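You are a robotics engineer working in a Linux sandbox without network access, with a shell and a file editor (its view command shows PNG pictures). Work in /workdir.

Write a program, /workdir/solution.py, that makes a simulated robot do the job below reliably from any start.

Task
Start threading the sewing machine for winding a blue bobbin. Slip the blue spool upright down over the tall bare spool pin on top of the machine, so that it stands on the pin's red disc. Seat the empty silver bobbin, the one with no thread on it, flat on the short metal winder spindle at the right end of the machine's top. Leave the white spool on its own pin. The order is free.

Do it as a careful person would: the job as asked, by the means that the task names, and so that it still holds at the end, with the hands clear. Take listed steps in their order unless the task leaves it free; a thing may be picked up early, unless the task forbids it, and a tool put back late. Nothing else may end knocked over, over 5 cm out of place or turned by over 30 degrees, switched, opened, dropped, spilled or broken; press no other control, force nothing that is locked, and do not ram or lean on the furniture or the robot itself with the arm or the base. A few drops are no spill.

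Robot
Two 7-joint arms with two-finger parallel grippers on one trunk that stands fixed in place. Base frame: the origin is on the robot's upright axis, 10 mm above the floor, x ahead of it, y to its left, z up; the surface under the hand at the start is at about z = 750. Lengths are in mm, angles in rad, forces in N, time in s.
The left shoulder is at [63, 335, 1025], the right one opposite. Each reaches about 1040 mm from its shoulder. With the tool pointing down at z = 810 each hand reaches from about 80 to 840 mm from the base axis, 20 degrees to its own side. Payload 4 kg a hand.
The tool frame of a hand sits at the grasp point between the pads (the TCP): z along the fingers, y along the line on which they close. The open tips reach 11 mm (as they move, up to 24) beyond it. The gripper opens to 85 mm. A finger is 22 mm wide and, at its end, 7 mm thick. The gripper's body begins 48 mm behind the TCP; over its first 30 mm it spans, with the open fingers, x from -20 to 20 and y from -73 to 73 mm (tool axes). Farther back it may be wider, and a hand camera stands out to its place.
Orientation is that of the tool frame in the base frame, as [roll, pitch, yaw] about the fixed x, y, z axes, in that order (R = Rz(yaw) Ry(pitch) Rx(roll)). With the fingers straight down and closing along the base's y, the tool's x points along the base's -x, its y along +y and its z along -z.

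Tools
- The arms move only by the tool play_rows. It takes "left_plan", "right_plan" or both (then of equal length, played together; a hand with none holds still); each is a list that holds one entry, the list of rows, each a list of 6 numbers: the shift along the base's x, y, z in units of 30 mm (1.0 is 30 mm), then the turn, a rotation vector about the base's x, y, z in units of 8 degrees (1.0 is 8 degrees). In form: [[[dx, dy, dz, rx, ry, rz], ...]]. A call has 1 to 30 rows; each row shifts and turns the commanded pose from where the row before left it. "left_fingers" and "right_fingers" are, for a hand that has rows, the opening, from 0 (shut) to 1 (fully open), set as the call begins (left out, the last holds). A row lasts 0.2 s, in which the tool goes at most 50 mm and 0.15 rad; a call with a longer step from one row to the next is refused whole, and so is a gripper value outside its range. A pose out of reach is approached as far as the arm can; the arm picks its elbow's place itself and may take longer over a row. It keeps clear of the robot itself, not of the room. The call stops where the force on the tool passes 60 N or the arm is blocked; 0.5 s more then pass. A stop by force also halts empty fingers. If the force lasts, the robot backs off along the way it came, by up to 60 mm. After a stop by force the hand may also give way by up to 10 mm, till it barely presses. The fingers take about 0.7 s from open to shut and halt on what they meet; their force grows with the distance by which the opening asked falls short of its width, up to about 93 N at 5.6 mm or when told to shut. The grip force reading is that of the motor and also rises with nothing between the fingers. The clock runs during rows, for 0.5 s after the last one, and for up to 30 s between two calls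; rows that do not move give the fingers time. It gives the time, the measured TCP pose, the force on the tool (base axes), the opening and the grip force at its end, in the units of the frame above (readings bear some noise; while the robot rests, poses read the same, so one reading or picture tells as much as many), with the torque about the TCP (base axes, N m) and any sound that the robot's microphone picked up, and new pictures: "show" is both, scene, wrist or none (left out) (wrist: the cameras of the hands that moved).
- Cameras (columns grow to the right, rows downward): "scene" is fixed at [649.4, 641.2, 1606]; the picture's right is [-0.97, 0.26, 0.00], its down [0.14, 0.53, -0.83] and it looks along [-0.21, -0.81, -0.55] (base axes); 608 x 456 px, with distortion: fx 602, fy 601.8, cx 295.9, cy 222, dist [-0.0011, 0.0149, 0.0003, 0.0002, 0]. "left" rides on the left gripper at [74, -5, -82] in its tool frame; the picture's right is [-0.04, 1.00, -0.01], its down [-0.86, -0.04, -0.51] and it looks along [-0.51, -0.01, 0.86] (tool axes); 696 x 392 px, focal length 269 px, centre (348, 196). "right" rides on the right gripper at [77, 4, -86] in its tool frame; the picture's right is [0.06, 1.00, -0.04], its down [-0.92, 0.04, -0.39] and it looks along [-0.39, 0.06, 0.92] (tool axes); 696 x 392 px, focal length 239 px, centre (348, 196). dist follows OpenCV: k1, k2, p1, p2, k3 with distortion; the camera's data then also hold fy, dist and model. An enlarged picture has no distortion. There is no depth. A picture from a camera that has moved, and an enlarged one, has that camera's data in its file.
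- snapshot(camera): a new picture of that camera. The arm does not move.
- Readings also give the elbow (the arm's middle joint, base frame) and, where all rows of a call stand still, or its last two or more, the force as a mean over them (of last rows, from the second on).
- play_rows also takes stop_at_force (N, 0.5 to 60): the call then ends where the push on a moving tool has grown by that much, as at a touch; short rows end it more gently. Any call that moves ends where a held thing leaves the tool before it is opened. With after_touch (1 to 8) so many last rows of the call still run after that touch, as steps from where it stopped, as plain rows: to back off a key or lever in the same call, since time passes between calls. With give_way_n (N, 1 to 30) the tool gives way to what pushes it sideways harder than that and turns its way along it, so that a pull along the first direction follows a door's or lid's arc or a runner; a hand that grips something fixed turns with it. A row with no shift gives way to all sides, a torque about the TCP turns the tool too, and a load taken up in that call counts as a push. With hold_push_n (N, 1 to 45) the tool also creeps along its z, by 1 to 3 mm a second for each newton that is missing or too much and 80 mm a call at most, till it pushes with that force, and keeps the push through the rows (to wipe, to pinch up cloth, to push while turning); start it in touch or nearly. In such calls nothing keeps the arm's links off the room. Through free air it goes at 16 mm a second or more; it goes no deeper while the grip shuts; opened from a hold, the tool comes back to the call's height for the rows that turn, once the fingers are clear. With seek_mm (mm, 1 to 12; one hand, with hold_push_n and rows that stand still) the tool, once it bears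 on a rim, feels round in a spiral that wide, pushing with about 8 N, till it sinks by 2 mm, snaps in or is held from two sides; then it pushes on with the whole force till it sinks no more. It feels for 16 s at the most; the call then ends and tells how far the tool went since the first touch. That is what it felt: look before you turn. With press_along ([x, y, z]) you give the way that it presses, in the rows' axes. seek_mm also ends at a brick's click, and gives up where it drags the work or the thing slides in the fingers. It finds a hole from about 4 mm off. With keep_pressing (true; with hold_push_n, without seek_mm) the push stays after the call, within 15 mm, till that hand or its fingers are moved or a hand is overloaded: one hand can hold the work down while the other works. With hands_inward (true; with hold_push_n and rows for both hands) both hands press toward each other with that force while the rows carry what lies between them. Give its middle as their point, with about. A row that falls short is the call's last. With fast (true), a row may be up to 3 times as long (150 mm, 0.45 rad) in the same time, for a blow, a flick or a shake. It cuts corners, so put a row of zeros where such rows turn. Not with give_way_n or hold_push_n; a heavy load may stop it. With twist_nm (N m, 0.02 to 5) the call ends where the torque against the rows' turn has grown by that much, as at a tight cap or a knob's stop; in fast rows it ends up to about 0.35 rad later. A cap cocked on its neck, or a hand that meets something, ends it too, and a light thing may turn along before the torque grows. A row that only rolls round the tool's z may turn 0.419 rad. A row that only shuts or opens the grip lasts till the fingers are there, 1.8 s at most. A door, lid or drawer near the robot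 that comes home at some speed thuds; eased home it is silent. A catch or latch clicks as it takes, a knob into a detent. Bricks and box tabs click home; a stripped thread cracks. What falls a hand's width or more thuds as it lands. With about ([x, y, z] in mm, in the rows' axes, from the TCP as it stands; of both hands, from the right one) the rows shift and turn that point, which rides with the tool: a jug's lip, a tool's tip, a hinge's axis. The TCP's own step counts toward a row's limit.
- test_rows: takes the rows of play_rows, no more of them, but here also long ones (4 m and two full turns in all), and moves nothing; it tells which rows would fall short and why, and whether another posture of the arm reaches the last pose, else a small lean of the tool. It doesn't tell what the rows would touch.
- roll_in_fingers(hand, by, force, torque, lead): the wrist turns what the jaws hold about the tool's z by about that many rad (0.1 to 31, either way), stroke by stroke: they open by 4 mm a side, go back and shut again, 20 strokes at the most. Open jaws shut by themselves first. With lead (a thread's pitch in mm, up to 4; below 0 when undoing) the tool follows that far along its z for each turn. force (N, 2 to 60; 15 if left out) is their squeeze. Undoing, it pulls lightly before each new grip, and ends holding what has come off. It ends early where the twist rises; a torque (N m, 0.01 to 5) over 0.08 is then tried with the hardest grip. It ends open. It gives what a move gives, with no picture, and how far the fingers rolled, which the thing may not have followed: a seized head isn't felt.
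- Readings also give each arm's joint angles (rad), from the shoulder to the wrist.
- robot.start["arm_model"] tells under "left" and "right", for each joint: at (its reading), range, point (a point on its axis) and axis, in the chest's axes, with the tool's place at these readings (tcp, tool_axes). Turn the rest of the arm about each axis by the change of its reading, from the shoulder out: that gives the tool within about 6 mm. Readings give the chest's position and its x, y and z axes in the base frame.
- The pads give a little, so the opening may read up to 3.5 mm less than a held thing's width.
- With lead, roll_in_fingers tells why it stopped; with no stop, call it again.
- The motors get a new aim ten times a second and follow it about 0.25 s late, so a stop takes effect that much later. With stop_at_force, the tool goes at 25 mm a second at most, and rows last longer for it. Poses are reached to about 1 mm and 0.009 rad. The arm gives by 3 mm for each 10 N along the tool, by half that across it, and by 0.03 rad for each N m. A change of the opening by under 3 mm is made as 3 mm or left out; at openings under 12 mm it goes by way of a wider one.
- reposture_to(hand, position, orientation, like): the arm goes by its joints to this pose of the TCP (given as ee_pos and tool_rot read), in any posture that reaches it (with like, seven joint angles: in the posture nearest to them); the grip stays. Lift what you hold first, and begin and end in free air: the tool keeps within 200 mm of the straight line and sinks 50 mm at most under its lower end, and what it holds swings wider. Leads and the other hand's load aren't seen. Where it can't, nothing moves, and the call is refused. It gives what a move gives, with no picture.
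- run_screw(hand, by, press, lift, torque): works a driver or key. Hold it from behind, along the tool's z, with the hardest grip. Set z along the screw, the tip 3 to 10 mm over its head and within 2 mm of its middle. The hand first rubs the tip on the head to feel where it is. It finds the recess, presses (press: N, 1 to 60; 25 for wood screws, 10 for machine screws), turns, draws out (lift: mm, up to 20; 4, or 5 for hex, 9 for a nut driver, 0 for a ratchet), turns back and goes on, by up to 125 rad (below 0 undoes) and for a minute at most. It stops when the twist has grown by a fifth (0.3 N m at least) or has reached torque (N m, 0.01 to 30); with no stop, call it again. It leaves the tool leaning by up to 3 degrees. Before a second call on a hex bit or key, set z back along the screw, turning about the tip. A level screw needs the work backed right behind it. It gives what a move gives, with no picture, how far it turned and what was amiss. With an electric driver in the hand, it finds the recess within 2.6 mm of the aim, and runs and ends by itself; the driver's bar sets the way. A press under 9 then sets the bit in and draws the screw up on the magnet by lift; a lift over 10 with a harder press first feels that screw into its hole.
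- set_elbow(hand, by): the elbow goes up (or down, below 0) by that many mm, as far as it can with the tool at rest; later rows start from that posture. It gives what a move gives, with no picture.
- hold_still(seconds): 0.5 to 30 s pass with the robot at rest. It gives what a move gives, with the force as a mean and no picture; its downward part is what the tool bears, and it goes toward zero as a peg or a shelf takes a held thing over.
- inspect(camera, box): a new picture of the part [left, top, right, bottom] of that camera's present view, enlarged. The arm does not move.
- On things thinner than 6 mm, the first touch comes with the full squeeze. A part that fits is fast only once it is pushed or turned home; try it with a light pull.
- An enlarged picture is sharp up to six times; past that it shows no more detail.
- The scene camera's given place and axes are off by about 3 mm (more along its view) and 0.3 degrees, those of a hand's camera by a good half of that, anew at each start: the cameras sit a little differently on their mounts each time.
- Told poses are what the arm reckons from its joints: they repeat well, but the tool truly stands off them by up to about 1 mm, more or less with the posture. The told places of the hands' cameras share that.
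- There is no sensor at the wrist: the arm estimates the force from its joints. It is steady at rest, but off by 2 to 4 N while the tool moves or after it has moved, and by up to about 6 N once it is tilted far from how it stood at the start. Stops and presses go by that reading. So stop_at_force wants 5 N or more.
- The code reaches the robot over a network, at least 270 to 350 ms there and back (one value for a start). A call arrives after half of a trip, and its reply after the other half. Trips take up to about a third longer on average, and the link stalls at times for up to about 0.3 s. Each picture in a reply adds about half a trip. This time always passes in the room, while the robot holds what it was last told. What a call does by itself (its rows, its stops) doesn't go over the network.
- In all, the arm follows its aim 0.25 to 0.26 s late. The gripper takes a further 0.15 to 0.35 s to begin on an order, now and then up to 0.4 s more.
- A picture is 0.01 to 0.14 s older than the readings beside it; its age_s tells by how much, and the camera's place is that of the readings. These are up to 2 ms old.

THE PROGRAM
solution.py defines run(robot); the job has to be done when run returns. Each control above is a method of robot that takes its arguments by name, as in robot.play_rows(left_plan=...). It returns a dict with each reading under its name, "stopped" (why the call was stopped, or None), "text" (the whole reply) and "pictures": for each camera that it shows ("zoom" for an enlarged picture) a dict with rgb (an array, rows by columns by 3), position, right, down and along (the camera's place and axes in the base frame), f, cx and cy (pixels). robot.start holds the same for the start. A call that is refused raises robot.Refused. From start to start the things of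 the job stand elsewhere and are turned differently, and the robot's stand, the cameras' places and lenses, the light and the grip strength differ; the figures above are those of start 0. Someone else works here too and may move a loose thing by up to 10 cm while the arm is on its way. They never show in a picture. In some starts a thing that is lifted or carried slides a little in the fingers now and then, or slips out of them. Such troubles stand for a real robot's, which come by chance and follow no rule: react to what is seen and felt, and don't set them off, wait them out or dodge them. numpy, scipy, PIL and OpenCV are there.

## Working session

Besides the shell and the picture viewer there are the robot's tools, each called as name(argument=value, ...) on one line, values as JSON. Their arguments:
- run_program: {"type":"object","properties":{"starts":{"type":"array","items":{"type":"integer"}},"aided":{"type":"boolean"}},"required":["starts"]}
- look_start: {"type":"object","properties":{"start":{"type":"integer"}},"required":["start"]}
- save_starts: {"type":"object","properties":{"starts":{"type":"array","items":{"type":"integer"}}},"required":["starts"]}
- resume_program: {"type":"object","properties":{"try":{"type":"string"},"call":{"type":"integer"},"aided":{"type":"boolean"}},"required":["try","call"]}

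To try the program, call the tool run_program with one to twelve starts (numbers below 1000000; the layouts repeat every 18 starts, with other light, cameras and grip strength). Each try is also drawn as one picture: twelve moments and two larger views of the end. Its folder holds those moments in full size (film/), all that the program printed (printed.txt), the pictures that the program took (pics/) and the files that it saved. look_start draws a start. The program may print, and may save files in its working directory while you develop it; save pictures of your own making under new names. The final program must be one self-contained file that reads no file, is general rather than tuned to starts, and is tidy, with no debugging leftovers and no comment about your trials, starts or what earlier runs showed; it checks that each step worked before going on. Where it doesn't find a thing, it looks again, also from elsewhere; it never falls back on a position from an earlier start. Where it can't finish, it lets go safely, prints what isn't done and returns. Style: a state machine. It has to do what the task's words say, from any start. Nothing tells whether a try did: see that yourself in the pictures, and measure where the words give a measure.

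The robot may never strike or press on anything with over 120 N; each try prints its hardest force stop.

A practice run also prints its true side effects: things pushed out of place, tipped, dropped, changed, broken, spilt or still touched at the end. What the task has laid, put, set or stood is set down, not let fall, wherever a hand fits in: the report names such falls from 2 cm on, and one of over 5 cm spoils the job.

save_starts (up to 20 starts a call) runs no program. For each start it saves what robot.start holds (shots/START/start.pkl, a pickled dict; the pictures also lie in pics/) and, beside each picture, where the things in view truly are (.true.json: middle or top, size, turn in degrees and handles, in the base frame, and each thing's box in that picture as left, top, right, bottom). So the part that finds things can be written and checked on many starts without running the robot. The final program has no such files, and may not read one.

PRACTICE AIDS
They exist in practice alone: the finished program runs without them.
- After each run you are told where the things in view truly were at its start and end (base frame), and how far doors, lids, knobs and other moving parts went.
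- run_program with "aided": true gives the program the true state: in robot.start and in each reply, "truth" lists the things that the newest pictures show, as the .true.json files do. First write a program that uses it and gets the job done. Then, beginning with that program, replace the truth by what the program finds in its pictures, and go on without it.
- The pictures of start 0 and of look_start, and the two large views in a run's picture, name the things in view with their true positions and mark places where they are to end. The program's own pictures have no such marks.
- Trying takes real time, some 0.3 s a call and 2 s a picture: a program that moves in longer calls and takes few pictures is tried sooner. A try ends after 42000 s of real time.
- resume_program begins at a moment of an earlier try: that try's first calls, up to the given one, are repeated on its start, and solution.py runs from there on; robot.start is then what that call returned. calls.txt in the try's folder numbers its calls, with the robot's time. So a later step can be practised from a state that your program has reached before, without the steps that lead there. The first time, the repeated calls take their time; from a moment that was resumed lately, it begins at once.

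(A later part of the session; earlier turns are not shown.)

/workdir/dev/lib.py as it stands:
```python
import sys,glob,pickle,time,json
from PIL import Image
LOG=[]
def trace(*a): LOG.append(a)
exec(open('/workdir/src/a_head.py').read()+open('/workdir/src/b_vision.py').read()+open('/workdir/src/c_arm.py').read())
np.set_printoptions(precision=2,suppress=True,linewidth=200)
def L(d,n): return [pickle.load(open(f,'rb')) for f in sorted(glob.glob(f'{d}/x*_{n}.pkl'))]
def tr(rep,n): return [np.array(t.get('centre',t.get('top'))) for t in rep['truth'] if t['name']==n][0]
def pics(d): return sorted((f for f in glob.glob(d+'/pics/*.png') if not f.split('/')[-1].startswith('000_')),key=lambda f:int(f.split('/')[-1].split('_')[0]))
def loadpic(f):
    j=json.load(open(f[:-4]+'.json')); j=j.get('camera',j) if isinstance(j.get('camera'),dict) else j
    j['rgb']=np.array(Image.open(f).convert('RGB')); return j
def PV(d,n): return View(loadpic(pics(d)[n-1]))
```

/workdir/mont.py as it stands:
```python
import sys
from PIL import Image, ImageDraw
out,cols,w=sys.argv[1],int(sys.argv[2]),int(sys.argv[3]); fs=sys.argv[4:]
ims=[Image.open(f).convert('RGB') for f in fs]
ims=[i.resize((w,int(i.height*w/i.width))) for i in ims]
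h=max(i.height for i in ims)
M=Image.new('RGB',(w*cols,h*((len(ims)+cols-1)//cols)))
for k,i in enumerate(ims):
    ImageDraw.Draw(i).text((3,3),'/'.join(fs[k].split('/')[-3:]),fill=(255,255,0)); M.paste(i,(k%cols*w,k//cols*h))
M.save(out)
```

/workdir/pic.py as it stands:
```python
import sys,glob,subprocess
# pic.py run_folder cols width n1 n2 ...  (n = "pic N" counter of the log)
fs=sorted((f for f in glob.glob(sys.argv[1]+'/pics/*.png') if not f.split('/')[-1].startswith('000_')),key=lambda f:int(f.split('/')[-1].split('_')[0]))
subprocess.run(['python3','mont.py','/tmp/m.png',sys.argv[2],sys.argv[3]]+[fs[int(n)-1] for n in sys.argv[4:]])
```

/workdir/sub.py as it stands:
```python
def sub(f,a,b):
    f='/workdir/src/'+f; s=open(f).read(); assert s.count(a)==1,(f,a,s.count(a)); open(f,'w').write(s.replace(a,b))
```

run_program(starts=[3,9,10,11,12,13,14,15,16,17], aided=true)

```text
start 3: the program ran to its end; ended at 195 s after 118 calls; force stops 0; side effects: none; picture: runs/007_start3/film.png
truly, at the start (base frame, mm): thread spool middle [495.0, -23.0, 783.0], turned -94.0 degrees; right spool pin top [754.0, 44.0, 1051.0], turned -94.0 degrees; empty bobbin middle [330.0, -97.0, 765.0], turned 179.0 degrees; bobbin winder top [715.0, -20.0, 1053.0], turned -94.0 degrees; thread tension dial middle [697.0, 182.0, 1022.0], turned to -0.0 degrees (shut -90.0, open 90.0); bobbin winder switch middle [717.0, 8.0, 1057.0], slid to 0.0 (shut 0.0, open 10.0); speed slider middle [695.0, 119.0, 994.0], slid to 20.0 (shut 0.0, open 40.0); bobbin winder spindle middle [715.0, -20.0, 1054.0], turned to 0.0 degrees (shut 0.0, open 360.0); thread spool middle [757.0, 90.0, 1075.0], turned -94.0 degrees; take-up lever middle [724.0, 234.0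, 1044.0], slid to 0.0 (shut -1.0, open 51.0)
truly, at the end (base frame, mm): thread spool middle [754.0, 44.0, 1075.0], turned -136.0 degrees; right spool pin top [754.0, 44.0, 1051.0], turned -94.0 degrees; empty bobbin middle [715.0, -20.0, 1059.0], turned 153.0 degrees; bobbin winder top [715.0, -20.0, 1053.0], turned -94.0 degrees; bobbin winder spindle middle [715.0, -20.0, 1054.0], turned to -0.0 degrees (shut 0.0, open 360.0); bobbin winder switch middle [717.0, 8.0, 1057.0], slid to 0.0 (shut 0.0, open 10.0); handwheel middle [726.0, -72.0, 994.0], turned to 0.0 degrees (shut 0.0, open 360.0); stitch pattern dial middle [660.0, 3.0, 944.0], turned to -60.0 degrees (shut -60.0, open 60.0); thread spool middle [757.0, 90.0, 1075.0], turned -94.0 degrees; stitch length dial middle [660.0, 3.0, 880.0], turned to -50.0 degrees (shut -100.0, open 100.0); speed slider middle [695.0, 119.0, 994.0], slid to 20.0 (shut 0.0, open 40.0); sewing machine power switch middle [696.0, -62.0, 844.0], slid to 10.0 (shut 0.0, open 10.0); thread tension dial middle [697.0, 182.0, 1022.0], turned to -0.0 degrees (shut -90.0, open 90.0); sewing machine middle [740.0, 119.0, 932.0], turned -94.0 degrees; take-up lever middle [724.0, 234.0, 1044.0], slid to 0.0 (shut -1.0, open 51.0)
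truly, parts that move: thread tension dial turns from -90 (shut) to 90 (open) degrees: -0 at the start, -0 to -0 on the way, -0 at the end; bobbin winder switch slides from 0 (shut) to 10 (open) mm: 0 at the start, 0 to 0 on the way, 0 at the end; speed slider slides from 0 (shut) to 40 (open) mm: 20 at the start, 20 to 20 on the way, 20 at the end; bobbin winder spindle turns from 0 (shut) to 360 (open) degrees: 0 at the start, 0 to 0.1 on the way, -0 at the end; take-up lever slides from -1 (shut) to 51 (open) mm: 0 at the start, 0 to 0 on the way, 0 at the end; handwheel turns from 0 (shut) to 360 (open) degrees: 0 at the start, 0 to 0 on the way, 0 at the end; stitch pattern dial turns from -60 (shut) to 60 (open) degrees: -60 at the start, -60 to -60 on the way, -60 at the end; stitch length dial turns from -100 (shut) to 100 (open) degrees: -50 at the start, -50 to -50 on the way, -50 at the end
The blue spool is seated.
The empty bobbin is seated.

start 9: the program ran to its end; ended at 195 s after 121 calls; force stops 0; side effects: none; picture: runs/007_start9/film.png
truly, at the start (base frame, mm): thread spool middle [426.0, -8.0, 779.0], turned -92.0 degrees; right spool pin top [683.0, 66.0, 1047.0], turned -92.0 degrees; empty bobbin middle [390.0, -197.0, 761.0], turned -80.0 degrees; bobbin winder top [646.0, 2.0, 1049.0], turned -92.0 degrees; thread tension dial middle [622.0, 203.0, 1018.0], turned to -0.0 degrees (shut -90.0, open 90.0); bobbin winder switch middle [647.0, 29.0, 1053.0], slid to 0.0 (shut 0.0, open 10.0); bobbin winder spindle middle [646.0, 2.0, 1050.0], turned to 0.0 degrees (shut 0.0, open 360.0); speed slider middle [621.0, 140.0, 990.0], slid to 20.0 (shut 0.0, open 40.0); thread spool middle [684.0, 112.0, 1071.0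], turned -92.0 degrees; take-up lever middle [647.0, 255.0, 1040.0], slid to 0.0 (shut -1.0, open 51.0); stitch pattern dial middle [590.0, 23.0, 940.0], turned to -60.0 degrees (shut -60.0, open 60.0); handwheel middle [658.0, -50.0, 990.0], turned to 0.0 degrees (shut 0.0, open 360.0)
truly, at the end (base frame, mm): thread spool middle [683.0, 66.0, 1071.0], turned -143.0 degrees; right spool pin top [683.0, 66.0, 1047.0], turned -92.0 degrees; empty bobbin middle [647.0, 1.0, 1055.0], turned -84.0 degrees; bobbin winder top [646.0, 2.0, 1049.0], turned -92.0 degrees; bobbin winder spindle middle [646.0, 2.0, 1050.0], turned to 0.1 degrees (shut 0.0, open 360.0); bobbin winder switch middle [647.0, 29.0, 1053.0], slid to 0.0 (shut 0.0, open 10.0); handwheel middle [658.0, -50.0, 990.0], turned to 0.0 degrees (shut 0.0, open 360.0); stitch pattern dial middle [590.0, 23.0, 940.0], turned to -60.0 degrees (shut -60.0, open 60.0); thread spool middle [684.0, 112.0, 1071.0], turned -92.0 degrees; stitch length dial middle [590.0, 23.0, 876.0], turned to -50.0 degrees (shut -100.0, open 100.0); speed slider middle [621.0, 140.0, 990.0], slid to 20.0 (shut 0.0, open 40.0); sewing machine power switch middle [628.0, -41.0, 840.0], slid to 10.0 (shut 0.0, open 10.0); thread tension dial middle [622.0, 203.0, 1018.0], turned to -0.0 degrees (shut -90.0, open 90.0); sewing machine middle [666.0, 142.0, 928.0], turned -92.0 degrees; take-up lever middle [647.0, 255.0, 1040.0], slid to 0.0 (shut -1.0, open 51.0)
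truly, parts that move: thread tension dial turns from -90 (shut) to 90 (open) degrees: -0 at the start, -0 to -0 on the way, -0 at the end; bobbin winder switch slides from 0 (shut) to 10 (open) mm: 0 at the start, 0 to 0 on the way, 0 at the end; bobbin winder spindle turns from 0 (shut) to 360 (open) degrees: 0 at the start, 0 to 0.1 on the way, 0.1 at the end; speed slider slides from 0 (shut) to 40 (open) mm: 20 at the start, 20 to 20 on the way, 20 at the end; take-up lever slides from -1 (shut) to 51 (open) mm: 0 at the start, 0 to 0 on the way, 0 at the end; stitch pattern dial turns from -60 (shut) to 60 (open) degrees: -60 at the start, -60 to -60 on the way, -60 at the end; handwheel turns from 0 (shut) to 360 (open) degrees: 0 at the start, 0 to 0 on the way, 0 at the end; stitch length dial turns from -100 (shut) to 100 (open) degrees: -50 at the start, -50 to -50 on the way, -50 at the end
The blue spool is seated.
The empty bobbin is seated.

start 10: the program ran to its end; ended at 491 s after 364 calls; force stops 0; side effects: none; picture: runs/007_start10/film.png
truly, at the start (base frame, mm): thread spool middle [436.0, -12.0, 793.0], turned -86.0 degrees; right spool pin top [684.0, 88.0, 1061.0], turned -86.0 degrees; empty bobbin middle [337.0, -46.0, 775.0], turned -164.0 degrees; bobbin winder top [655.0, 20.0, 1063.0], turned -86.0 degrees; thread tension dial middle [610.0, 217.0, 1032.0], turned to -0.0 degrees (shut -90.0, open 90.0); take-up lever middle [630.0, 272.0, 1055.0], slid to 0.0 (shut -1.0, open 51.0); speed slider middle [616.0, 154.0, 1004.0], slid to 20.0 (shut 0.0, open 40.0); bobbin winder spindle middle [655.0, 20.0, 1064.0], turned to 0.0 degrees (shut 0.0, open 360.0); thread spool middle [681.0, 134.0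, 1085.0], turned -86.0 degrees; bobbin winder switch middle [653.0, 48.0, 1067.0], slid to 0.0 (shut 0.0, open 10.0); spool thread middle [670.0, 226.0, 1048.0]; handwheel middle [672.0, -30.0, 1004.0], turned to 0.0 degrees (shut 0.0, open 360.0); stitch pattern dial middle [596.0, 35.0, 954.0], turned to -60.0 degrees (shut -60.0, open 60.0)
truly, at the end (base frame, mm): thread spool middle [467.0, -2.0, 781.0], turned -69.0 degrees; right spool pin top [684.0, 88.0, 1061.0], turned -86.0 degrees; empty bobbin middle [655.0, 20.0, 1069.0], turned -169.0 degrees; bobbin winder top [655.0, 20.0, 1063.0], turned -86.0 degrees; bobbin winder spindle middle [655.0, 20.0, 1064.0], turned to -4.2 degrees (shut 0.0, open 360.0); bobbin winder switch middle [653.0, 48.0, 1067.0], slid to 0.0 (shut 0.0, open 10.0); handwheel middle [672.0, -30.0, 1004.0], turned to 0.0 degrees (shut 0.0, open 360.0); stitch pattern dial middle [596.0, 35.0, 954.0], turned to -60.0 degrees (shut -60.0, open 60.0); thread spool middle [681.0, 134.0, 1085.0], turned -86.0 degrees; stitch length dial middle [596.0, 35.0, 890.0], turned to -50.0 degrees (shut -100.0, open 100.0); speed slider middle [616.0, 154.0, 1004.0], slid to 20.0 (shut 0.0, open 40.0); sewing machine power switch middle [640.0, -24.0, 854.0], slid to 10.0 (shut 0.0, open 10.0); thread tension dial middle [610.0, 217.0, 1032.0], turned to -0.0 degrees (shut -90.0, open 90.0); take-up lever middle [630.0, 272.0, 1055.0], slid to 0.0 (shut -1.0, open 51.0); sewing machine middle [661.0, 161.0, 942.0], turned -86.0 degrees; spool thread middle [670.0, 226.0, 1048.0]
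truly, parts that move: thread tension dial turns from -90 (shut) to 90 (open) degrees: -0 at the start, -0 to -0 on the way, -0 at the end; take-up lever slides from -1 (shut) to 51 (open) mm: 0 at the start, 0 to 0 on the way, 0 at the end; speed slider slides from 0 (shut) to 40 (open) mm: 20 at the start, 20 to 20 on the way, 20 at the end; bobbin winder spindle turns from 0 (shut) to 360 (open) degrees: 0 at the start, -6.4 to 0 on the way, -4.2 at the end; bobbin winder switch slides from 0 (shut) to 10 (open) mm: 0 at the start, 0 to 0 on the way, 0 at the end; handwheel turns from 0 (shut) to 360 (open) degrees: 0 at the start, 0 to 0 on the way, 0 at the end; stitch pattern dial turns from -60 (shut) to 60 (open) degrees: -60 at the start, -60 to -60 on the way, -60 at the end; stitch length dial turns from -100 (shut) to 100 (open) degrees: -50 at the start, -50 to -50 on the way, -50 at the end
carry: stopped in row 5 (right hand): the held thing left the tool; the commanded pose is now the measured one
find: the blue spool was not found
find: the blue spool was not found
find: the blue spool was not found
NOT DONE: the blue spool is not seated.
The empty bobbin is seated.

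start 11: the program ran to its end; ended at 187 s after 114 calls; force stops 0; side effects: none; picture: runs/007_start11/film.png
truly, at the start (base frame, mm): thread spool middle [450.0, -13.0, 782.0], turned -90.0 degrees; right spool pin top [704.0, 73.0, 1049.0], turned -90.0 degrees; empty bobbin middle [474.0, -85.0, 763.0], turned 44.0 degrees; bobbin winder top [670.0, 7.0, 1052.0], turned -90.0 degrees; thread tension dial middle [637.0, 206.0, 1021.0], turned to -0.0 degrees (shut -90.0, open 90.0); bobbin winder switch middle [670.0, 35.0, 1056.0], slid to 0.0 (shut 0.0, open 10.0); speed slider middle [639.0, 143.0, 993.0], slid to 20.0 (shut 0.0, open 40.0); bobbin winder spindle middle [670.0, 7.0, 1053.0], turned to 0.0 degrees (shut 0.0, open 360.0); thread spool middle [704.0, 119.0, 1073.0], turned -90.0 degrees; take-up lever middle [660.0, 260.0, 1043.0], slid to 0.0 (shut -1.0, open 51.0); spool thread middle [704.0, 222.0, 1048.0]; stitch pattern dial middle [613.0, 25.0, 943.0], turned to -60.0 degrees (shut -60.0, open 60.0)
truly, at the end (base frame, mm): thread spool middle [705.0, 73.0, 1073.0], turned -132.0 degrees; right spool pin top [704.0, 73.0, 1049.0], turned -90.0 degrees; empty bobbin middle [670.0, 6.0, 1057.0], turned 8.0 degrees; bobbin winder top [670.0, 7.0, 1052.0], turned -90.0 degrees; bobbin winder spindle middle [670.0, 7.0, 1053.0], turned to 66.3 degrees (shut 0.0, open 360.0); bobbin winder switch middle [670.0, 35.0, 1056.0], slid to 0.0 (shut 0.0, open 10.0); handwheel middle [684.0, -44.0, 993.0], turned to 0.0 degrees (shut 0.0, open 360.0); stitch pattern dial middle [613.0, 25.0, 943.0], turned to -60.0 degrees (shut -60.0, open 60.0); thread spool middle [704.0, 119.0, 1073.0], turned -90.0 degrees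; stitch length dial middle [613.0, 25.0, 879.0], turned to -50.0 degrees (shut -100.0, open 100.0); speed slider middle [639.0, 143.0, 993.0], slid to 20.0 (shut 0.0, open 40.0); sewing machine power switch middle [653.0, -36.0, 843.0], slid to 10.0 (shut 0.0, open 10.0); thread tension dial middle [637.0, 206.0, 1021.0], turned to -0.0 degrees (shut -90.0, open 90.0); sewing machine middle [684.0, 147.0, 931.0], turned -90.0 degrees; take-up lever middle [660.0, 260.0, 1043.0], slid to 0.0 (shut -1.0, open 51.0); spool thread middle [704.0, 222.0, 1048.0]
truly, parts that move: thread tension dial turns from -90 (shut) to 90 (open) degrees: -0 at the start, -0 to -0 on the way, -0 at the end; bobbin winder switch slides from 0 (shut) to 10 (open) mm: 0 at the start, 0 to 0 on the way, 0 at the end; speed slider slides from 0 (shut) to 40 (open) mm: 20 at the start, 20 to 20 on the way, 20 at the end; bobbin winder spindle turns from 0 (shut) to 360 (open) degrees: 0 at the start, -15.8 to 66.3 on the way, 66.3 at the end; take-up lever slides from -1 (shut) to 51 (open) mm: 0 at the start, 0 to 0 on the way, 0 at the end; stitch pattern dial turns from -60 (shut) to 60 (open) degrees: -60 at the start, -60 to -60 on the way, -60 at the end; handwheel turns from 0 (shut) to 360 (open) degrees: 0 at the start, 0 to 0 on the way, 0 at the end; stitch length dial turns from -100 (shut) to 100 (open) degrees: -50 at the start, -50 to -50 on the way, -50 at the end
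The blue spool is seated.
The empty bobbin is seated.

start 12: the program ran to its end; ended at 182 s after 112 calls; force stops 0; side effects: none; picture: runs/007_start12/film.png
truly, at the start (base frame, mm): thread spool middle [458.0, -32.0, 793.0], turned -89.0 degrees; right spool pin top [710.0, 58.0, 1060.0], turned -89.0 degrees; empty bobbin middle [352.0, -174.0, 774.0], turned 99.0 degrees; bobbin winder top [677.0, -9.0, 1063.0], turned -89.0 degrees; take-up lever middle [663.0, 245.0, 1054.0], slid to 0.0 (shut -1.0, open 51.0); thread tension dial middle [641.0, 190.0, 1032.0], turned to -0.0 degrees (shut -90.0, open 90.0); start-stop button middle [646.0, 215.0, 951.0], slid to -0.0 (shut 0.0, open 2.0); reverse button middle [646.0, 227.0, 922.0], slid to -0.0 (shut 0.0, open 2.0); acrylic extension table middle [615.0, 279.0, 811.0], turned -89.0 degrees; speed slider middle [644.0, 127.0, 1004.0], slid to 20.0 (shut 0.0, open 40.0); needle threader lever middle [675.0, 271.0, 898.0], slid to -0.1 (shut 0.0, open 11.0); threader barrel middle [673.0, 262.0, 885.0], turned to -0.0 degrees (shut 0.0, open 52.0); bobbin door middle [639.0, 251.0, 830.0], turned to -0.0 degrees (shut 0.0, open 95.0); thread spool middle [709.0, 104.0, 1084.0], turned -89.0 degrees; feed dog middle [674.0, 253.0, 852.0], slid to 0.0 (shut -3.0, open 3.0); presser foot lifter middle [746.0, 231.0, 953.0], turned to 1.0 degrees (shut 0.0, open 50.0)
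truly, at the end (base frame, mm): thread spool middle [711.0, 59.0, 1084.0], turned -132.0 degrees; right spool pin top [710.0, 58.0, 1060.0], turned -89.0 degrees; empty bobbin middle [678.0, -9.0, 1068.0], turned 73.0 degrees; bobbin winder top [677.0, -9.0, 1063.0], turned -89.0 degrees; bobbin winder spindle middle [677.0, -9.0, 1064.0], turned to -5.0 degrees (shut 0.0, open 360.0); bobbin winder switch middle [677.0, 19.0, 1067.0], slid to 0.0 (shut 0.0, open 10.0); handwheel middle [692.0, -59.0, 1004.0], turned to 0.0 degrees (shut 0.0, open 360.0); stitch pattern dial middle [620.0, 9.0, 954.0], turned to -60.0 degrees (shut -60.0, open 60.0); stitch length dial middle [620.0, 9.0, 890.0], turned to -50.0 degrees (shut -100.0, open 100.0); thread spool middle [709.0, 104.0, 1084.0], turned -89.0 degrees; speed slider middle [644.0, 127.0, 1004.0], slid to 20.0 (shut 0.0, open 40.0); sewing machine power switch middle [661.0, -52.0, 854.0], slid to 10.0 (shut 0.0, open 10.0); take-up lever middle [663.0, 245.0, 1054.0], slid to 0.0 (shut -1.0, open 51.0); sewing machine middle [689.0, 132.0, 942.0], turned -89.0 degrees; acrylic extension table middle [615.0, 279.0, 811.0], turned -89.0 degrees; start-stop button middle [646.0, 215.0, 951.0], slid to -0.0 (shut 0.0, open 2.0)
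truly, parts that move: take-up lever slides from -1 (shut) to 51 (open) mm: 0 at the start, 0 to 0 on the way, 0 at the end; thread tension dial turns from -90 (shut) to 90 (open) degrees: -0 at the start, -0 to -0 on the way, -0 at the end; start-stop button slides from 0 (shut) to 2 (open) mm: -0 at the start, -0 to -0 on the way, -0 at the end; reverse button slides from 0 (shut) to 2 (open) mm: -0 at the start, -0 to -0 on the way, -0 at the end; speed slider slides from 0 (shut) to 40 (open) mm: 20 at the start, 20 to 20 on the way, 20 at the end; needle threader lever slides from 0 (shut) to 11 (open) mm: -0.1 at the start, -0.1 to -0.1 on the way, -0.1 at the end; threader barrel turns from 0 (shut) to 52 (open) degrees: -0 at the start, -0 to -0 on the way, -0 at the end; bobbin door turns from 0 (shut) to 95 (open) degrees: -0 at the start, -0 to -0 on the way, -0 at the end
The blue spool is seated.
The empty bobbin is seated.

start 13: the program ran to its end; ended at 217 s after 134 calls; force stops 0; side effects: none; picture: runs/007_start13/film.png
truly, at the start (base frame, mm): thread spool middle [462.0, -81.0, 780.0], turned -97.0 degrees; right spool pin top [724.0, -27.0, 1047.0], turned -97.0 degrees; empty bobbin middle [364.0, -203.0, 762.0], turned 89.0 degrees; bobbin winder top [682.0, -89.0, 1050.0], turned -97.0 degrees; thread tension dial middle [674.0, 113.0, 1019.0], turned to -0.0 degrees (shut -90.0, open 90.0); speed slider middle [668.0, 51.0, 991.0], slid to 20.0 (shut 0.0, open 40.0); bobbin winder switch middle [686.0, -61.0, 1054.0], slid to 0.0 (shut 0.0, open 10.0); take-up lever middle [703.0, 164.0, 1041.0], slid to 0.0 (shut -1.0, open 51.0); thread spool middle [729.0, 18.0, 1071.0], turned -97.0 degrees;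 bobbin winder spindle middle [682.0, -89.0, 1051.0], turned to 0.0 degrees (shut 0.0, open 360.0); stitch pattern dial middle [628.0, -63.0, 941.0], turned to -60.0 degrees (shut -60.0, open 60.0)
truly, at the end (base frame, mm): thread spool middle [724.0, -29.0, 1071.0], turned -139.0 degrees; right spool pin top [724.0, -27.0, 1047.0], turned -97.0 degrees; empty bobbin middle [683.0, -89.0, 1056.0], turned 35.0 degrees; bobbin winder top [682.0, -89.0, 1050.0], turned -97.0 degrees; bobbin winder spindle middle [682.0, -89.0, 1051.0], turned to 1.2 degrees (shut 0.0, open 360.0); bobbin winder switch middle [686.0, -61.0, 1054.0], slid to 0.0 (shut 0.0, open 10.0); handwheel middle [690.0, -141.0, 991.0], turned to 0.0 degrees (shut 0.0, open 360.0); stitch pattern dial middle [628.0, -63.0, 941.0], turned to -60.0 degrees (shut -60.0, open 60.0); stitch length dial middle [628.0, -63.0, 877.0], turned to -50.0 degrees (shut -100.0, open 100.0); thread spool middle [729.0, 18.0, 1071.0], turned -97.0 degrees; speed slider middle [668.0, 51.0, 991.0], slid to 20.0 (shut 0.0, open 40.0); sewing machine power switch middle [661.0, -130.0, 841.0], slid to 10.0 (shut 0.0, open 10.0); thread tension dial middle [674.0, 113.0, 1019.0], turned to -0.0 degrees (shut -90.0, open 90.0); sewing machine middle [714.0, 49.0, 929.0], turned -97.0 degrees; take-up lever middle [703.0, 164.0, 1041.0], slid to 0.0 (shut -1.0, open 51.0); start-stop button middle [683.0, 137.0, 939.0], slid to -0.0 (shut 0.0, open 2.0)
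truly, parts that move: thread tension dial turns from -90 (shut) to 90 (open) degrees: -0 at the start, -0 to -0 on the way, -0 at the end; speed slider slides from 0 (shut) to 40 (open) mm: 20 at the start, 20 to 20 on the way, 20 at the end; bobbin winder switch slides from 0 (shut) to 10 (open) mm: 0 at the start, 0 to 0 on the way, 0 at the end; take-up lever slides from -1 (shut) to 51 (open) mm: 0 at the start, 0 to 0 on the way, 0 at the end; bobbin winder spindle turns from 0 (shut) to 360 (open) degrees: 0 at the start, 0 to 3.2 on the way, 1.2 at the end; stitch pattern dial turns from -60 (shut) to 60 (open) degrees: -60 at the start, -60 to -60 on the way, -60 at the end; handwheel turns from 0 (shut) to 360 (open) degrees: 0 at the start, 0 to 0 on the way, 0 at the end; stitch length dial turns from -100 (shut) to 100 (open) degrees: -50 at the start, -50 to -50 on the way, -50 at the end
grasp: the fingers did not come down on the table
The blue spool is seated.
The empty bobbin is seated.

start 14: the program ran to its end; ended at 187 s after 116 calls; force stops 0; side effects: none; picture: runs/007_start14/film.png
truly, at the start (base frame, mm): thread spool middle [452.0, -43.0, 776.0], turned -94.0 degrees; right spool pin top [712.0, 21.0, 1044.0], turned -94.0 degrees; empty bobbin middle [310.0, -44.0, 758.0], turned -76.0 degrees; bobbin winder top [673.0, -42.0, 1046.0], turned -94.0 degrees; thread tension dial middle [657.0, 160.0, 1015.0], turned to -0.0 degrees (shut -90.0, open 90.0); take-up lever middle [684.0, 212.0, 1038.0], slid to 0.0 (shut -1.0, open 51.0); speed slider middle [653.0, 97.0, 987.0], slid to 20.0 (shut 0.0, open 40.0); bobbin winder switch middle [675.0, -14.0, 1051.0], slid to 0.0 (shut 0.0, open 10.0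); thread spool middle [715.0, 67.0, 1068.0], turned -94.0 degrees; bobbin winder spindle middle [673.0, -42.0, 1048.0], turned to 0.0 degrees (shut 0.0, open 360.0); stitch pattern dial middle [617.0, -18.0, 937.0], turned to -60.0 degrees (shut -60.0, open 60.0)
truly, at the end (base frame, mm): thread spool middle [711.0, 22.0, 1068.0], turned -137.0 degrees; right spool pin top [712.0, 21.0, 1044.0], turned -94.0 degrees; empty bobbin middle [673.0, -41.0, 1052.0], turned -100.0 degrees; bobbin winder top [673.0, -42.0, 1046.0], turned -94.0 degrees; bobbin winder spindle middle [673.0, -42.0, 1048.0], turned to 9.4 degrees (shut 0.0, open 360.0); bobbin winder switch middle [675.0, -14.0, 1051.0], slid to 0.0 (shut 0.0, open 10.0); handwheel middle [683.0, -94.0, 987.0], turned to 0.0 degrees (shut 0.0, open 360.0); stitch pattern dial middle [617.0, -18.0, 937.0], turned to -60.0 degrees (shut -60.0, open 60.0); thread spool middle [715.0, 67.0, 1068.0], turned -94.0 degrees; stitch length dial middle [617.0, -18.0, 873.0], turned to -50.0 degrees (shut -100.0, open 100.0); speed slider middle [653.0, 97.0, 987.0], slid to 20.0 (shut 0.0, open 40.0); sewing machine power switch middle [652.0, -83.0, 837.0], slid to 10.0 (shut 0.0, open 10.0); thread tension dial middle [657.0, 160.0, 1015.0], turned to -0.0 degrees (shut -90.0, open 90.0); sewing machine middle [699.0, 97.0, 925.0], turned -94.0 degrees; take-up lever middle [684.0, 212.0, 1038.0], slid to 0.0 (shut -1.0, open 51.0)
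truly, parts that move: thread tension dial turns from -90 (shut) to 90 (open) degrees: -0 at the start, -0 to -0 on the way, -0 at the end; take-up lever slides from -1 (shut) to 51 (open) mm: 0 at the start, 0 to 0 on the way, 0 at the end; speed slider slides from 0 (shut) to 40 (open) mm: 20 at the start, 20 to 20 on the way, 20 at the end; bobbin winder switch slides from 0 (shut) to 10 (open) mm: 0 at the start, 0 to 0 on the way, 0 at the end; bobbin winder spindle turns from 0 (shut) to 360 (open) degrees: 0 at the start, 0 to 9.4 on the way, 9.4 at the end; stitch pattern dial turns from -60 (shut) to 60 (open) degrees: -60 at the start, -60 to -60 on the way, -60 at the end; handwheel turns from 0 (shut) to 360 (open) degrees: 0 at the start, 0 to 0 on the way, 0 at the end; stitch length dial turns from -100 (shut) to 100 (open) degrees: -50 at the start, -50 to -50 on the way, -50 at the end
The blue spool is seated.
The empty bobbin is seated.

start 15: the program ran to its end; ended at 209 s after 133 calls; force stops 0; side effects: none; picture: runs/007_start15/film.png
truly, at the start (base frame, mm): thread spool middle [467.0, -59.0, 792.0], turned -88.0 degrees; right spool pin top [718.0, 32.0, 1060.0], turned -88.0 degrees; empty bobbin middle [505.0, -98.0, 774.0], turned 4.0 degrees; bobbin winder top [686.0, -35.0, 1062.0], turned -88.0 degrees; thread tension dial middle [649.0, 164.0, 1031.0], turned to -0.0 degrees (shut -90.0, open 90.0); take-up lever middle [671.0, 218.0, 1054.0], slid to 0.0 (shut -1.0, open 51.0); speed slider middle [652.0, 101.0, 1003.0], slid to 20.0 (shut 0.0, open 40.0); bobbin winder spindle middle [686.0, -35.0, 1063.0], turned to 0.0 degrees (shut 0.0, open 360.0); thread spool middle [717.0, 78.0, 1084.0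], turned -88.0 degrees; bobbin winder switch middle [686.0, -7.0, 1066.0], slid to 0.0 (shut 0.0, open 10.0); spool thread middle [720.0, 107.0, 1063.0]; stitch pattern dial middle [629.0, -18.0, 953.0], turned to -60.0 degrees (shut -60.0, open 60.0); handwheel middle [702.0, -86.0, 1003.0], turned to 0.0 degrees (shut 0.0, open 360.0)
truly, at the end (base frame, mm): thread spool middle [719.0, 32.0, 1084.0], turned -131.0 degrees; right spool pin top [718.0, 32.0, 1060.0], turned -88.0 degrees; empty bobbin middle [686.0, -35.0, 1068.0], turned -24.0 degrees; bobbin winder top [686.0, -35.0, 1062.0], turned -88.0 degrees; bobbin winder spindle middle [686.0, -35.0, 1063.0], turned to 5.2 degrees (shut 0.0, open 360.0); bobbin winder switch middle [686.0, -7.0, 1066.0], slid to 0.0 (shut 0.0, open 10.0); handwheel middle [702.0, -86.0, 1003.0], turned to 0.0 degrees (shut 0.0, open 360.0); stitch pattern dial middle [629.0, -18.0, 953.0], turned to -60.0 degrees (shut -60.0, open 60.0); stitch length dial middle [629.0, -18.0, 889.0], turned to -50.0 degrees (shut -100.0, open 100.0); thread spool middle [717.0, 78.0, 1084.0], turned -88.0 degrees; speed slider middle [652.0, 101.0, 1003.0], slid to 20.0 (shut 0.0, open 40.0); spool thread middle [720.0, 107.0, 1063.0]; sewing machine power switch middle [671.0, -79.0, 853.0], slid to 10.0 (shut 0.0, open 10.0); thread tension dial middle [649.0, 164.0, 1031.0], turned to -0.0 degrees (shut -90.0, open 90.0); sewing machine middle [697.0, 106.0, 941.0], turned -88.0 degrees; take-up lever middle [671.0, 218.0, 1054.0], slid to 0.0 (shut -1.0, open 51.0)
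truly, parts that move: thread tension dial turns from -90 (shut) to 90 (open) degrees: -0 at the start, -0 to -0 on the way, -0 at the end; take-up lever slides from -1 (shut) to 51 (open) mm: 0 at the start, 0 to 0 on the way, 0 at the end; speed slider slides from 0 (shut) to 40 (open) mm: 20 at the start, 20 to 20 on the way, 20 at the end; bobbin winder spindle turns from 0 (shut) to 360 (open) degrees: 0 at the start, 0 to 5.5 on the way, 5.2 at the end; bobbin winder switch slides from 0 (shut) to 10 (open) mm: 0 at the start, 0 to 0 on the way, 0 at the end; stitch pattern dial turns from -60 (shut) to 60 (open) degrees: -60 at the start, -60 to -60 on the way, -60 at the end; handwheel turns from 0 (shut) to 360 (open) degrees: 0 at the start, 0 to 0 on the way, 0 at the end; stitch length dial turns from -100 (shut) to 100 (open) degrees: -50 at the start, -50 to -50 on the way, -50 at the end
approach: the blue spool has moved
The blue spool is seated.
The empty bobbin is seated.

start 16: the program ran to its end; ended at 182 s after 112 calls; force stops 0; side effects: none; picture: runs/007_start16/film.png
truly, at the start (base frame, mm): thread spool middle [411.0, -78.0, 774.0], turned -90.0 degrees; right spool pin top [666.0, 4.0, 1042.0], turned -90.0 degrees; empty bobbin middle [422.0, -157.0, 756.0], turned 154.0 degrees; bobbin winder top [632.0, -61.0, 1044.0], turned -90.0 degrees; thread tension dial middle [601.0, 139.0, 1013.0], turned to -0.0 degrees (shut -90.0, open 90.0); bobbin winder switch middle [632.0, -33.0, 1049.0], slid to 0.0 (shut 0.0, open 10.0); thread spool middle [666.0, 50.0, 1066.0], turned -90.0 degrees; speed slider middle [602.0, 76.0, 985.0], slid to 20.0 (shut 0.0, open 40.0); take-up lever middle [624.0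, 192.0, 1036.0], slid to 0.0 (shut -1.0, open 51.0); bobbin winder spindle middle [632.0, -61.0, 1046.0], turned to 0.0 degrees (shut 0.0, open 360.0); stitch pattern dial middle [575.0, -42.0, 935.0], turned to -60.0 degrees (shut -60.0, open 60.0); handwheel middle [645.0, -112.0, 985.0], turned to 0.0 degrees (shut 0.0, open 360.0)
truly, at the end (base frame, mm): thread spool middle [665.0, 4.0, 1066.0], turned -134.0 degrees; right spool pin top [666.0, 4.0, 1042.0], turned -90.0 degrees; empty bobbin middle [631.0, -61.0, 1050.0], turned 130.0 degrees; bobbin winder top [632.0, -61.0, 1044.0], turned -90.0 degrees; bobbin winder spindle middle [632.0, -61.0, 1046.0], turned to 8.9 degrees (shut 0.0, open 360.0); bobbin winder switch middle [632.0, -33.0, 1049.0], slid to 0.0 (shut 0.0, open 10.0); handwheel middle [645.0, -112.0, 985.0], turned to 0.0 degrees (shut 0.0, open 360.0); stitch pattern dial middle [575.0, -42.0, 935.0], turned to -60.0 degrees (shut -60.0, open 60.0); thread spool middle [666.0, 50.0, 1066.0], turned -90.0 degrees; stitch length dial middle [575.0, -42.0, 871.0], turned to -50.0 degrees (shut -100.0, open 100.0); speed slider middle [602.0, 76.0, 985.0], slid to 20.0 (shut 0.0, open 40.0); sewing machine power switch middle [614.0, -104.0, 835.0], slid to 10.0 (shut 0.0, open 10.0); thread tension dial middle [601.0, 139.0, 1013.0], turned to -0.0 degrees (shut -90.0, open 90.0); sewing machine middle [647.0, 79.0, 923.0], turned -90.0 degrees; take-up lever middle [624.0, 192.0, 1036.0], slid to 0.0 (shut -1.0, open 51.0)
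truly, parts that move: thread tension dial turns from -90 (shut) to 90 (open) degrees: -0 at the start, -0 to -0 on the way, -0 at the end; bobbin winder switch slides from 0 (shut) to 10 (open) mm: 0 at the start, 0 to 0 on the way, 0 at the end; speed slider slides from 0 (shut) to 40 (open) mm: 20 at the start, 20 to 20 on the way, 20 at the end; take-up lever slides from -1 (shut) to 51 (open) mm: 0 at the start, 0 to 0 on the way, 0 at the end; bobbin winder spindle turns from 0 (shut) to 360 (open) degrees: 0 at the start, -0.1 to 8.9 on the way, 8.9 at the end; stitch pattern dial turns from -60 (shut) to 60 (open) degrees: -60 at the start, -60 to -60 on the way, -60 at the end; handwheel turns from 0 (shut) to 360 (open) degrees: 0 at the start, 0 to 0 on the way, 0 at the end; stitch length dial turns from -100 (shut) to 100 (open) degrees: -50 at the start, -50 to -50 on the way, -50 at the end
The blue spool is seated.
The empty bobbin is seated.

start 17: the program ran to its end; ended at 189 s after 117 calls; force stops 0; side effects: none; picture: runs/007_start17/film.png
truly, at the start (base frame, mm): thread spool middle [457.0, -43.0, 777.0], turned -91.0 degrees; right spool pin top [712.0, 37.0, 1045.0], turned -91.0 degrees; empty bobbin middle [343.0, -113.0, 759.0], turned -71.0 degrees; bobbin winder top [677.0, -28.0, 1047.0], turned -91.0 degrees; thread tension dial middle [648.0, 172.0, 1016.0], turned to -0.0 degrees (shut -90.0, open 90.0); bobbin winder switch middle [678.0, 0.0, 1051.0], slid to 0.0 (shut 0.0, open 10.0); speed slider middle [649.0, 109.0, 988.0], slid to 20.0 (shut 0.0, open 40.0); take-up lever middle [672.0, 226.0, 1039.0], slid to 0.0 (shut -1.0, open 51.0); thread spool middle [713.0, 83.0, 1069.0], turned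 -91.0 degrees; spool thread middle [683.0, 183.0, 1029.0]; bobbin winder spindle middle [677.0, -28.0, 1048.0], turned to 0.0 degrees (shut 0.0, open 360.0); stitch pattern dial middle [620.0, -8.0, 938.0], turned to -60.0 degrees (shut -60.0, open 60.0); handwheel middle [691.0, -79.0, 988.0], turned to 0.0 degrees (shut 0.0, open 360.0)
truly, at the end (base frame, mm): thread spool middle [712.0, 38.0, 1069.0], turned -134.0 degrees; right spool pin top [712.0, 37.0, 1045.0], turned -91.0 degrees; empty bobbin middle [678.0, -28.0, 1053.0], turned -96.0 degrees; bobbin winder top [677.0, -28.0, 1047.0], turned -91.0 degrees; bobbin winder spindle middle [677.0, -28.0, 1048.0], turned to -12.0 degrees (shut 0.0, open 360.0); bobbin winder switch middle [678.0, 0.0, 1051.0], slid to 0.0 (shut 0.0, open 10.0); handwheel middle [691.0, -79.0, 988.0], turned to 0.0 degrees (shut 0.0, open 360.0); stitch pattern dial middle [620.0, -8.0, 938.0], turned to -60.0 degrees (shut -60.0, open 60.0); thread spool middle [713.0, 83.0, 1069.0], turned -91.0 degrees; stitch length dial middle [620.0, -8.0, 874.0], turned to -50.0 degrees (shut -100.0, open 100.0); speed slider middle [649.0, 109.0, 988.0], slid to 20.0 (shut 0.0, open 40.0); sewing machine power switch middle [660.0, -71.0, 838.0], slid to 10.0 (shut 0.0, open 10.0); thread tension dial middle [648.0, 172.0, 1016.0], turned to -0.0 degrees (shut -90.0, open 90.0); spool thread middle [683.0, 183.0, 1029.0]; sewing machine middle [694.0, 112.0, 926.0], turned -91.0 degrees; take-up lever middle [672.0, 226.0, 1039.0], slid to 0.0 (shut -1.0, open 51.0)
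truly, parts that move: thread tension dial turns from -90 (shut) to 90 (open) degrees: -0 at the start, -0 to -0 on the way, -0 at the end; bobbin winder switch slides from 0 (shut) to 10 (open) mm: 0 at the start, 0 to 0 on the way, 0 at the end; speed slider slides from 0 (shut) to 40 (open) mm: 20 at the start, 20 to 20 on the way, 20 at the end; take-up lever slides from -1 (shut) to 51 (open) mm: 0 at the start, 0 to 0 on the way, 0 at the end; bobbin winder spindle turns from 0 (shut) to 360 (open) degrees: 0 at the start, -12 to 0 on the way, -12 at the end; stitch pattern dial turns from -60 (shut) to 60 (open) degrees: -60 at the start, -60 to -60 on the way, -60 at the end; handwheel turns from 0 (shut) to 360 (open) degrees: 0 at the start, 0 to 0 on the way, 0 at the end; stitch length dial turns from -100 (shut) to 100 (open) degrees: -50 at the start, -50 to -50 on the way, -50 at the end
The blue spool is seated.
The empty bobbin is seated.
```

```bash
cd /workdir; grep -n -m1 -B14 -A8 "TROUBLE" runs/007_start10/log.txt | sed 's/q \[[^]]*\]//' | cut -c1-330; echo; sed -n '/STATE ALIGN empty/,/STATE VERIFY/p' runs/007_start11/log.txt | sed 's/q \[[^]]*\]//' | cut -c1-420
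```

```text
52-top [435.26 -11.75 819.89] 0.12 1.0 769.99
53-  t 50.6 r [437.1 -16.9 856.1] err [ 0.67 -0.29  0.21] F [-3.4, 2.1, 0.3] open 40.0 0.1   [(' spool', [436.0, -12.0, 793.0], 0), ('bobbin', [337.0, -46.0, 775.0], 0)] 
54-STATE GRASP blue spool
55-  pic 12
56-sight 10.5 0.98 1.0 [435.17 -11.78 819.89] 10.51
57-  t 54.2 r [437.7 -16.9 813.9] err [ 1.27 -0.29  0.13] F [-1.8, 1.9, 1.6] open 40.0 0.1  {'stop_at_force': 8} [(' spool', [436.0, -12.0, 793.0], 0), ('bobbin', [337.0, -46.0, 775.0], 0)] 
58-  pic 13
59-sight 10.5 0.98 1.0 [435.2  -11.74 819.89] 10.55
60-  t 56.7 r [437.8 -17.  814.2] err [ 1.37 -0.39  0.43] F [-1.9, 2.1, 1.2] open 25.7 25.0  {'right_fingers': 0.22427418241452274} [(' spool', [437.0, -12.0, 793.0], 0), ('bobbin', [337.0, -46.0, 775.0], 0)] 
61-  t 57.7 r [437.8 -17.  814.2] err [ 1.37 -0.39  0.43] F [-1.7, 1.9, 1.5] open 25.7 25.5   [(' spool', [437.0, -12.0, 793.0], 0), ('bobbin', [337.0, -46.0, 775.0], 0)] 
62-STATE CARRY blue spool
63-  t 59.9 r [437.3 -16.7 879.8] err [ 0.87 -0.09  1.03] F [-3.3, 1.4, -1.1] open 25.7 25.3   [(' spool', [437.0, -12.0, 859.0], 0), ('bobbin', [337.0, -46.0, 775.0], 0)] 
64-test every row is in reach
65-  t 61.9 r [437.7 -17.3 987.1] err [0. 0. 0.] F [-2.9, 2.0, 0.9] open 18.4 0.0   [(' spool', [468.0, 2.0, 784.0], 86), ('bobbin', [337.0, -46.0, 775.0], 0), (' spool', [681.0, 134.0, 1085.0], 0)] ['stopped in row 5 (right hand): the held thing left the tool; the commanded pose is now the measured one']
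66:TROUBLE stopped in row 5 (right hand): the held thing left the tool; the commanded pose is now the measured one
67-STATE RECOVER blue spool
68-  t 63.3 r [437.5 -17.  986.9] err [-0.2  0.3 -0.2] F [-3.1, 1.5, 0.8] open 18.4 0.0   [(' spool', [467.0, -2.0, 781.0], 90), ('bobbin', [337.0, -46.0, 775.0], 0), (' spool', [681.0, 134.0, 1085.0], 0)] 
69-  t 64.8 r [437.5 -17.  986.9] err [-0.2  0.3 -0.2] F [-3.2, 1.6, 0.9] open 36.5 0.0  {'right_fingers': 0.42427418241452275} [(' spool', [467.0, -2.0, 781.0], 90), ('bobbin', [337.0, -46.0, 775.0], 0), (' spool', [681.0, 134.0, 1085.0], 0)] 
70-  t 65.8 r [437.5 -17.  986.9] err [-0.2  0.3 -0.2] F [-3.3, 1.6, 0.9] open 36.5 0.0   [(' spool', [467.0, -2.0, 781.0], 90), ('bobbin', [337.0, -46.0, 775.0], 0), (' spool', [681.0, 134.0, 1085.0], 0)] 
71-STATE FIND blue spool
72-test every row is in reach
73-  t 67.9 r [ 437.6  -17.2 1109.9] err [-0.1   0.1  -0.09] F [-3.0, 1.6, -1.0] open 36.5 0.1   [(' spool', [467.0, -2.0, 781.0], 90), ('bobbin', [337.0, -46.0, 775.0], 0), (' spool', [681.0, 134.0, 1085.0], 0)] 
74-  t 69.9 r [ 398.3 -151.9 1110.1] err [-0.41  0.48  0.11] F [-3.7, 1.3, -1.1] open 36.5 0.0   [(' spool', [467.0, -2.0, 781.0], 90), ('bobbin', [337.0, -46.0, 775.0], 0), (' spool', [681.0, 134.0, 1085.0], 0)] 

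STATE ALIGN empty bobbin
  pic 28
sight 10.1 0.83 0.8 [ 695.52   29.63 1103.64] 10.11
held slide [-0.21  0.66  0.23] pitch 1.0 35.53 centre [ 695.51   29.51 1097.96]
test every row is in reach
  t 152.9 r [ 669.3    0.5 1117.5] err [ 0.8   0.91 -0.32] F [1.6, 0.5, -0.8] open 20.1 16.0   [(' spool', [705.0, 73.0, 1073.0], 0), ('bobbin', [672.0, 7.0, 1097.0], 1), (' spool', [704.0, 119.0, 1073.0], 0)] 
  t 154.8 r [ 669.3    0.2 1097.7] err [ 0.8   0.61 -0.42] F [0.7, 0.0, 0.1] open 20.1 15.4   [(' spool', [705.0, 73.0, 1073.0], 0), ('bobbin', [671.0, 7.0, 1077.0], 1), (' spool', [704.0, 119.0, 1073.0], 0)] 
STATE SEAT empty bobbin
  t 158.6 r [ 669.2    0.3 1091. ] err [0. 0. 0.] F [0.8, 0.0, 1.5] open 19.0 16.2  {'stop_at_force': 6.0} [(' spool', [705.0, 73.0, 1073.0], 0), ('bobbin', [672.0, 10.0, 1071.0], 6), (' spool', [704.0, 119.0, 1073.0], 0)] ["stopped in row 14 (right hand): the force on the tool changed by as much as was asked; the commanded pose now lies on the row's line, as far along as the tool got"]
gap 13.36
  t 164.8 r [ 667.5   -3.1 1077.8] err [0. 0. 0.] F [0.8, 0.5, 0.9] open 18.7 15.8  {'hold_push_n': 6, 'seek_mm': 4, 'press_along': [0, 0, -1]} [(' spool', [705.0, 73.0, 1073.0], 0), ('bobbin', [670.0, 7.0, 1058.0], 5), (' spool', [704.0, 119.0, 1073.0], 0)] ['the right tool went since the first touch: [-1.7, -3.5, -13.2]', 'stopped in row 5 (right hand): it sank and bears again, or is held from two sides; the comman
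gap after seek 0.26
  pic 29
sight 10.1 0.67 0.75 [ 669.81    7.14 1064.65] 10.17
before release [0.1  0.41 1.02]
STATE RELEASE empty bobbin
  t 166.8 r [ 667.5   -3.1 1077.8] err [0. 0. 0.] F [0.8, 0.1, -0.1] open 26.5 0.1  {'right_fingers': 0.3131445142288448} [(' spool', [705.0, 73.0, 1073.0], 0), ('bobbin', [670.0, 6.0, 1057.0], 0), (' spool', [704.0, 119.0, 1073.0], 0)] 
  t 167.8 r [ 667.5   -3.1 1077.9] err [0.  0.  0.1] F [0.7, 0.0, 0.0] open 26.5 0.0   [(' spool', [705.0, 73.0, 1073.0], 0), ('bobbin', [670.0, 6.0, 1057.0], 0), (' spool', [704.0, 119.0, 1073.0], 0)] 
  t 170.2 r [ 667.9   -3.  1127.5] err [ 0.4  0.1 -0.3] F [0.1, -0.9, -0.6] open 26.5 0.1   [(' spool', [705.0, 73.0, 1073.0], 0), ('bobbin', [670.0, 6.0, 1057.0], 0), (' spool', [704.0, 119.0, 1073.0], 0)] 
STATE VERIFY empty bobbin
```

```bash
cd /workdir && for s in 3 9 10 11 12 13 14 15 16 17; do echo "$s: $(grep -E '^(touch|gap|held|verify)' runs/007_start$s/log.txt | sed 's/centre.*//; s/  */ /g' | tr '\n' '|')"; done
```

```text
3: held slide [-0.42 -0.03 0.37] pitch 0.0 54.78 |gap -0.29|verify [ 0.44 0.81 -0. ] 0.11|touch True -2.34|held slide [ 0.17 -0.09 0.2 ] pitch 0.5 22.57 |gap 0.9|verify [-0.38 0.21 0.34] 0.08|
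9: held slide [-1.02 0.11 -0.26] pitch 0.0 44.79 |gap 0.54|verify [ 0.85 -0.3 0.25] 0.03|touch True -2.33|held slide [-0.69 0.37 1. ] pitch 0.0 38.28 |gap 0.01|verify [ 0.29 -0.13 -0.87] 0.06|
10: touch True -3.52|held slide [-2.06 -0.07 0.23] pitch 4.5 38.38 |gap 3.57|gap after seek 2.49|verify [0.37 0.29 1.53] 0.06|
11: held slide [-0.03 0.42 0.13] pitch 0.0 47.96 |gap 0.75|verify [0.6 0.29 0.9 ] 0.05|touch True -1.75|held slide [-0.21 0.66 0.23] pitch 1.0 35.53 |gap 13.36|gap after seek 0.26|verify [-0.02 -0.27 -0.05] 0.07|
12: held slide [-0. -0.03 0. ] pitch 0.5 63.88 |gap 0.82|verify [0.93 0.81 0.63] 0.08|touch True 1.53|held slide [0.19 0.17 0.14] pitch 2.0 44.36 |gap 13.73|gap after seek 0.12|verify [ 0.5 -0.03 -0.6 ] 0.02|
13: held slide [0.29 0.28 0.05] pitch 0.0 46.65 |gap 0.11|verify [-0.3 -0.95 -0.2 ] 0.08|touch True 4.42|touch True 3.9|held slide [0.21 0.33 0.18] pitch 0.0 36.09 |gap 13.23|gap after seek -0.5|verify [ 0.05 0.02 -1.56] 0.05|
14: held slide [-0. 0.12 0.21] pitch 0.0 47.55 |gap 1.48|verify [0.01 0.86 0.82] 0.32|touch True 0.99|held slide [-0.54 -0.06 0.55] pitch 1.0 40.04 |gap -1.05|verify [-0.02 0.41 0.37] 0.22|
15: held slide [-0.1 -0.53 -0.09] pitch 0.0 52.35 |gap 0.58|verify [ 0.12 0.53 -0.34] 0.13|touch True 2.66|held slide [-2.4 -0.52 0.9 ] pitch -1.5 40.78 |gap 0.4|verify [-0.34 0.47 -1.28] 0.12|
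16: held slide [-0.33 0.98 -0.12] pitch -0.5 55.66 |gap 0.47|verify [-0.53 -0.57 0.36] 0.02|touch True -3.99|held slide [-0.21 0.75 0.21] pitch -1.0 44.12 |gap 14.48|gap after seek 0.23|verify [-0.63 0.35 -0. ] 0.09|
17: held slide [ 0.02 -0.01 0.21] pitch 0.5 56.32 |gap 0.82|verify [0.33 0.53 0.98] 0.1|touch True -1.7|held slide [-0.43 0.29 0.13] pitch 2.5 43.73 |gap 13.55|gap after seek 0.24|verify [ 0.3 0.03 -0.16] 0.04|
```

```bash
cd /workdir && grep -v "^  t " runs/007_start10/log.txt | sed -n '/STATE RECOVER/,$p' | grep -n "test\|pic" | tr '\n' ' ' | sed 's/[0-9]*:  pic//g; s/every row is in reach//g' | cut -c1-500; python3 pic.py runs/007_start10 3 460 14 26 49 69 70 15
```

```text
3:test   14  15  16  17  18  19  20  21  22  23  24  25  26 18:test   27  28  29  30  31  32  33  34  35  36  37  38  39  40  41  42  43  44  45  46  47  48 44:test   49  50  51  52 54:test   53  54  55  56  57  58  59  60  61  62  63  64  65  66  67  68  69  70  71  72  73 77:test   74  75  76  77  78  79  80  81  82  83  84  85  86  87 95:test   88  89  90  91  92  93  94  95  96  97  98  99  100 110:test   101  102  103  104  105  106  107  108  109  110  111  112  113  114  115  116  117  11
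```

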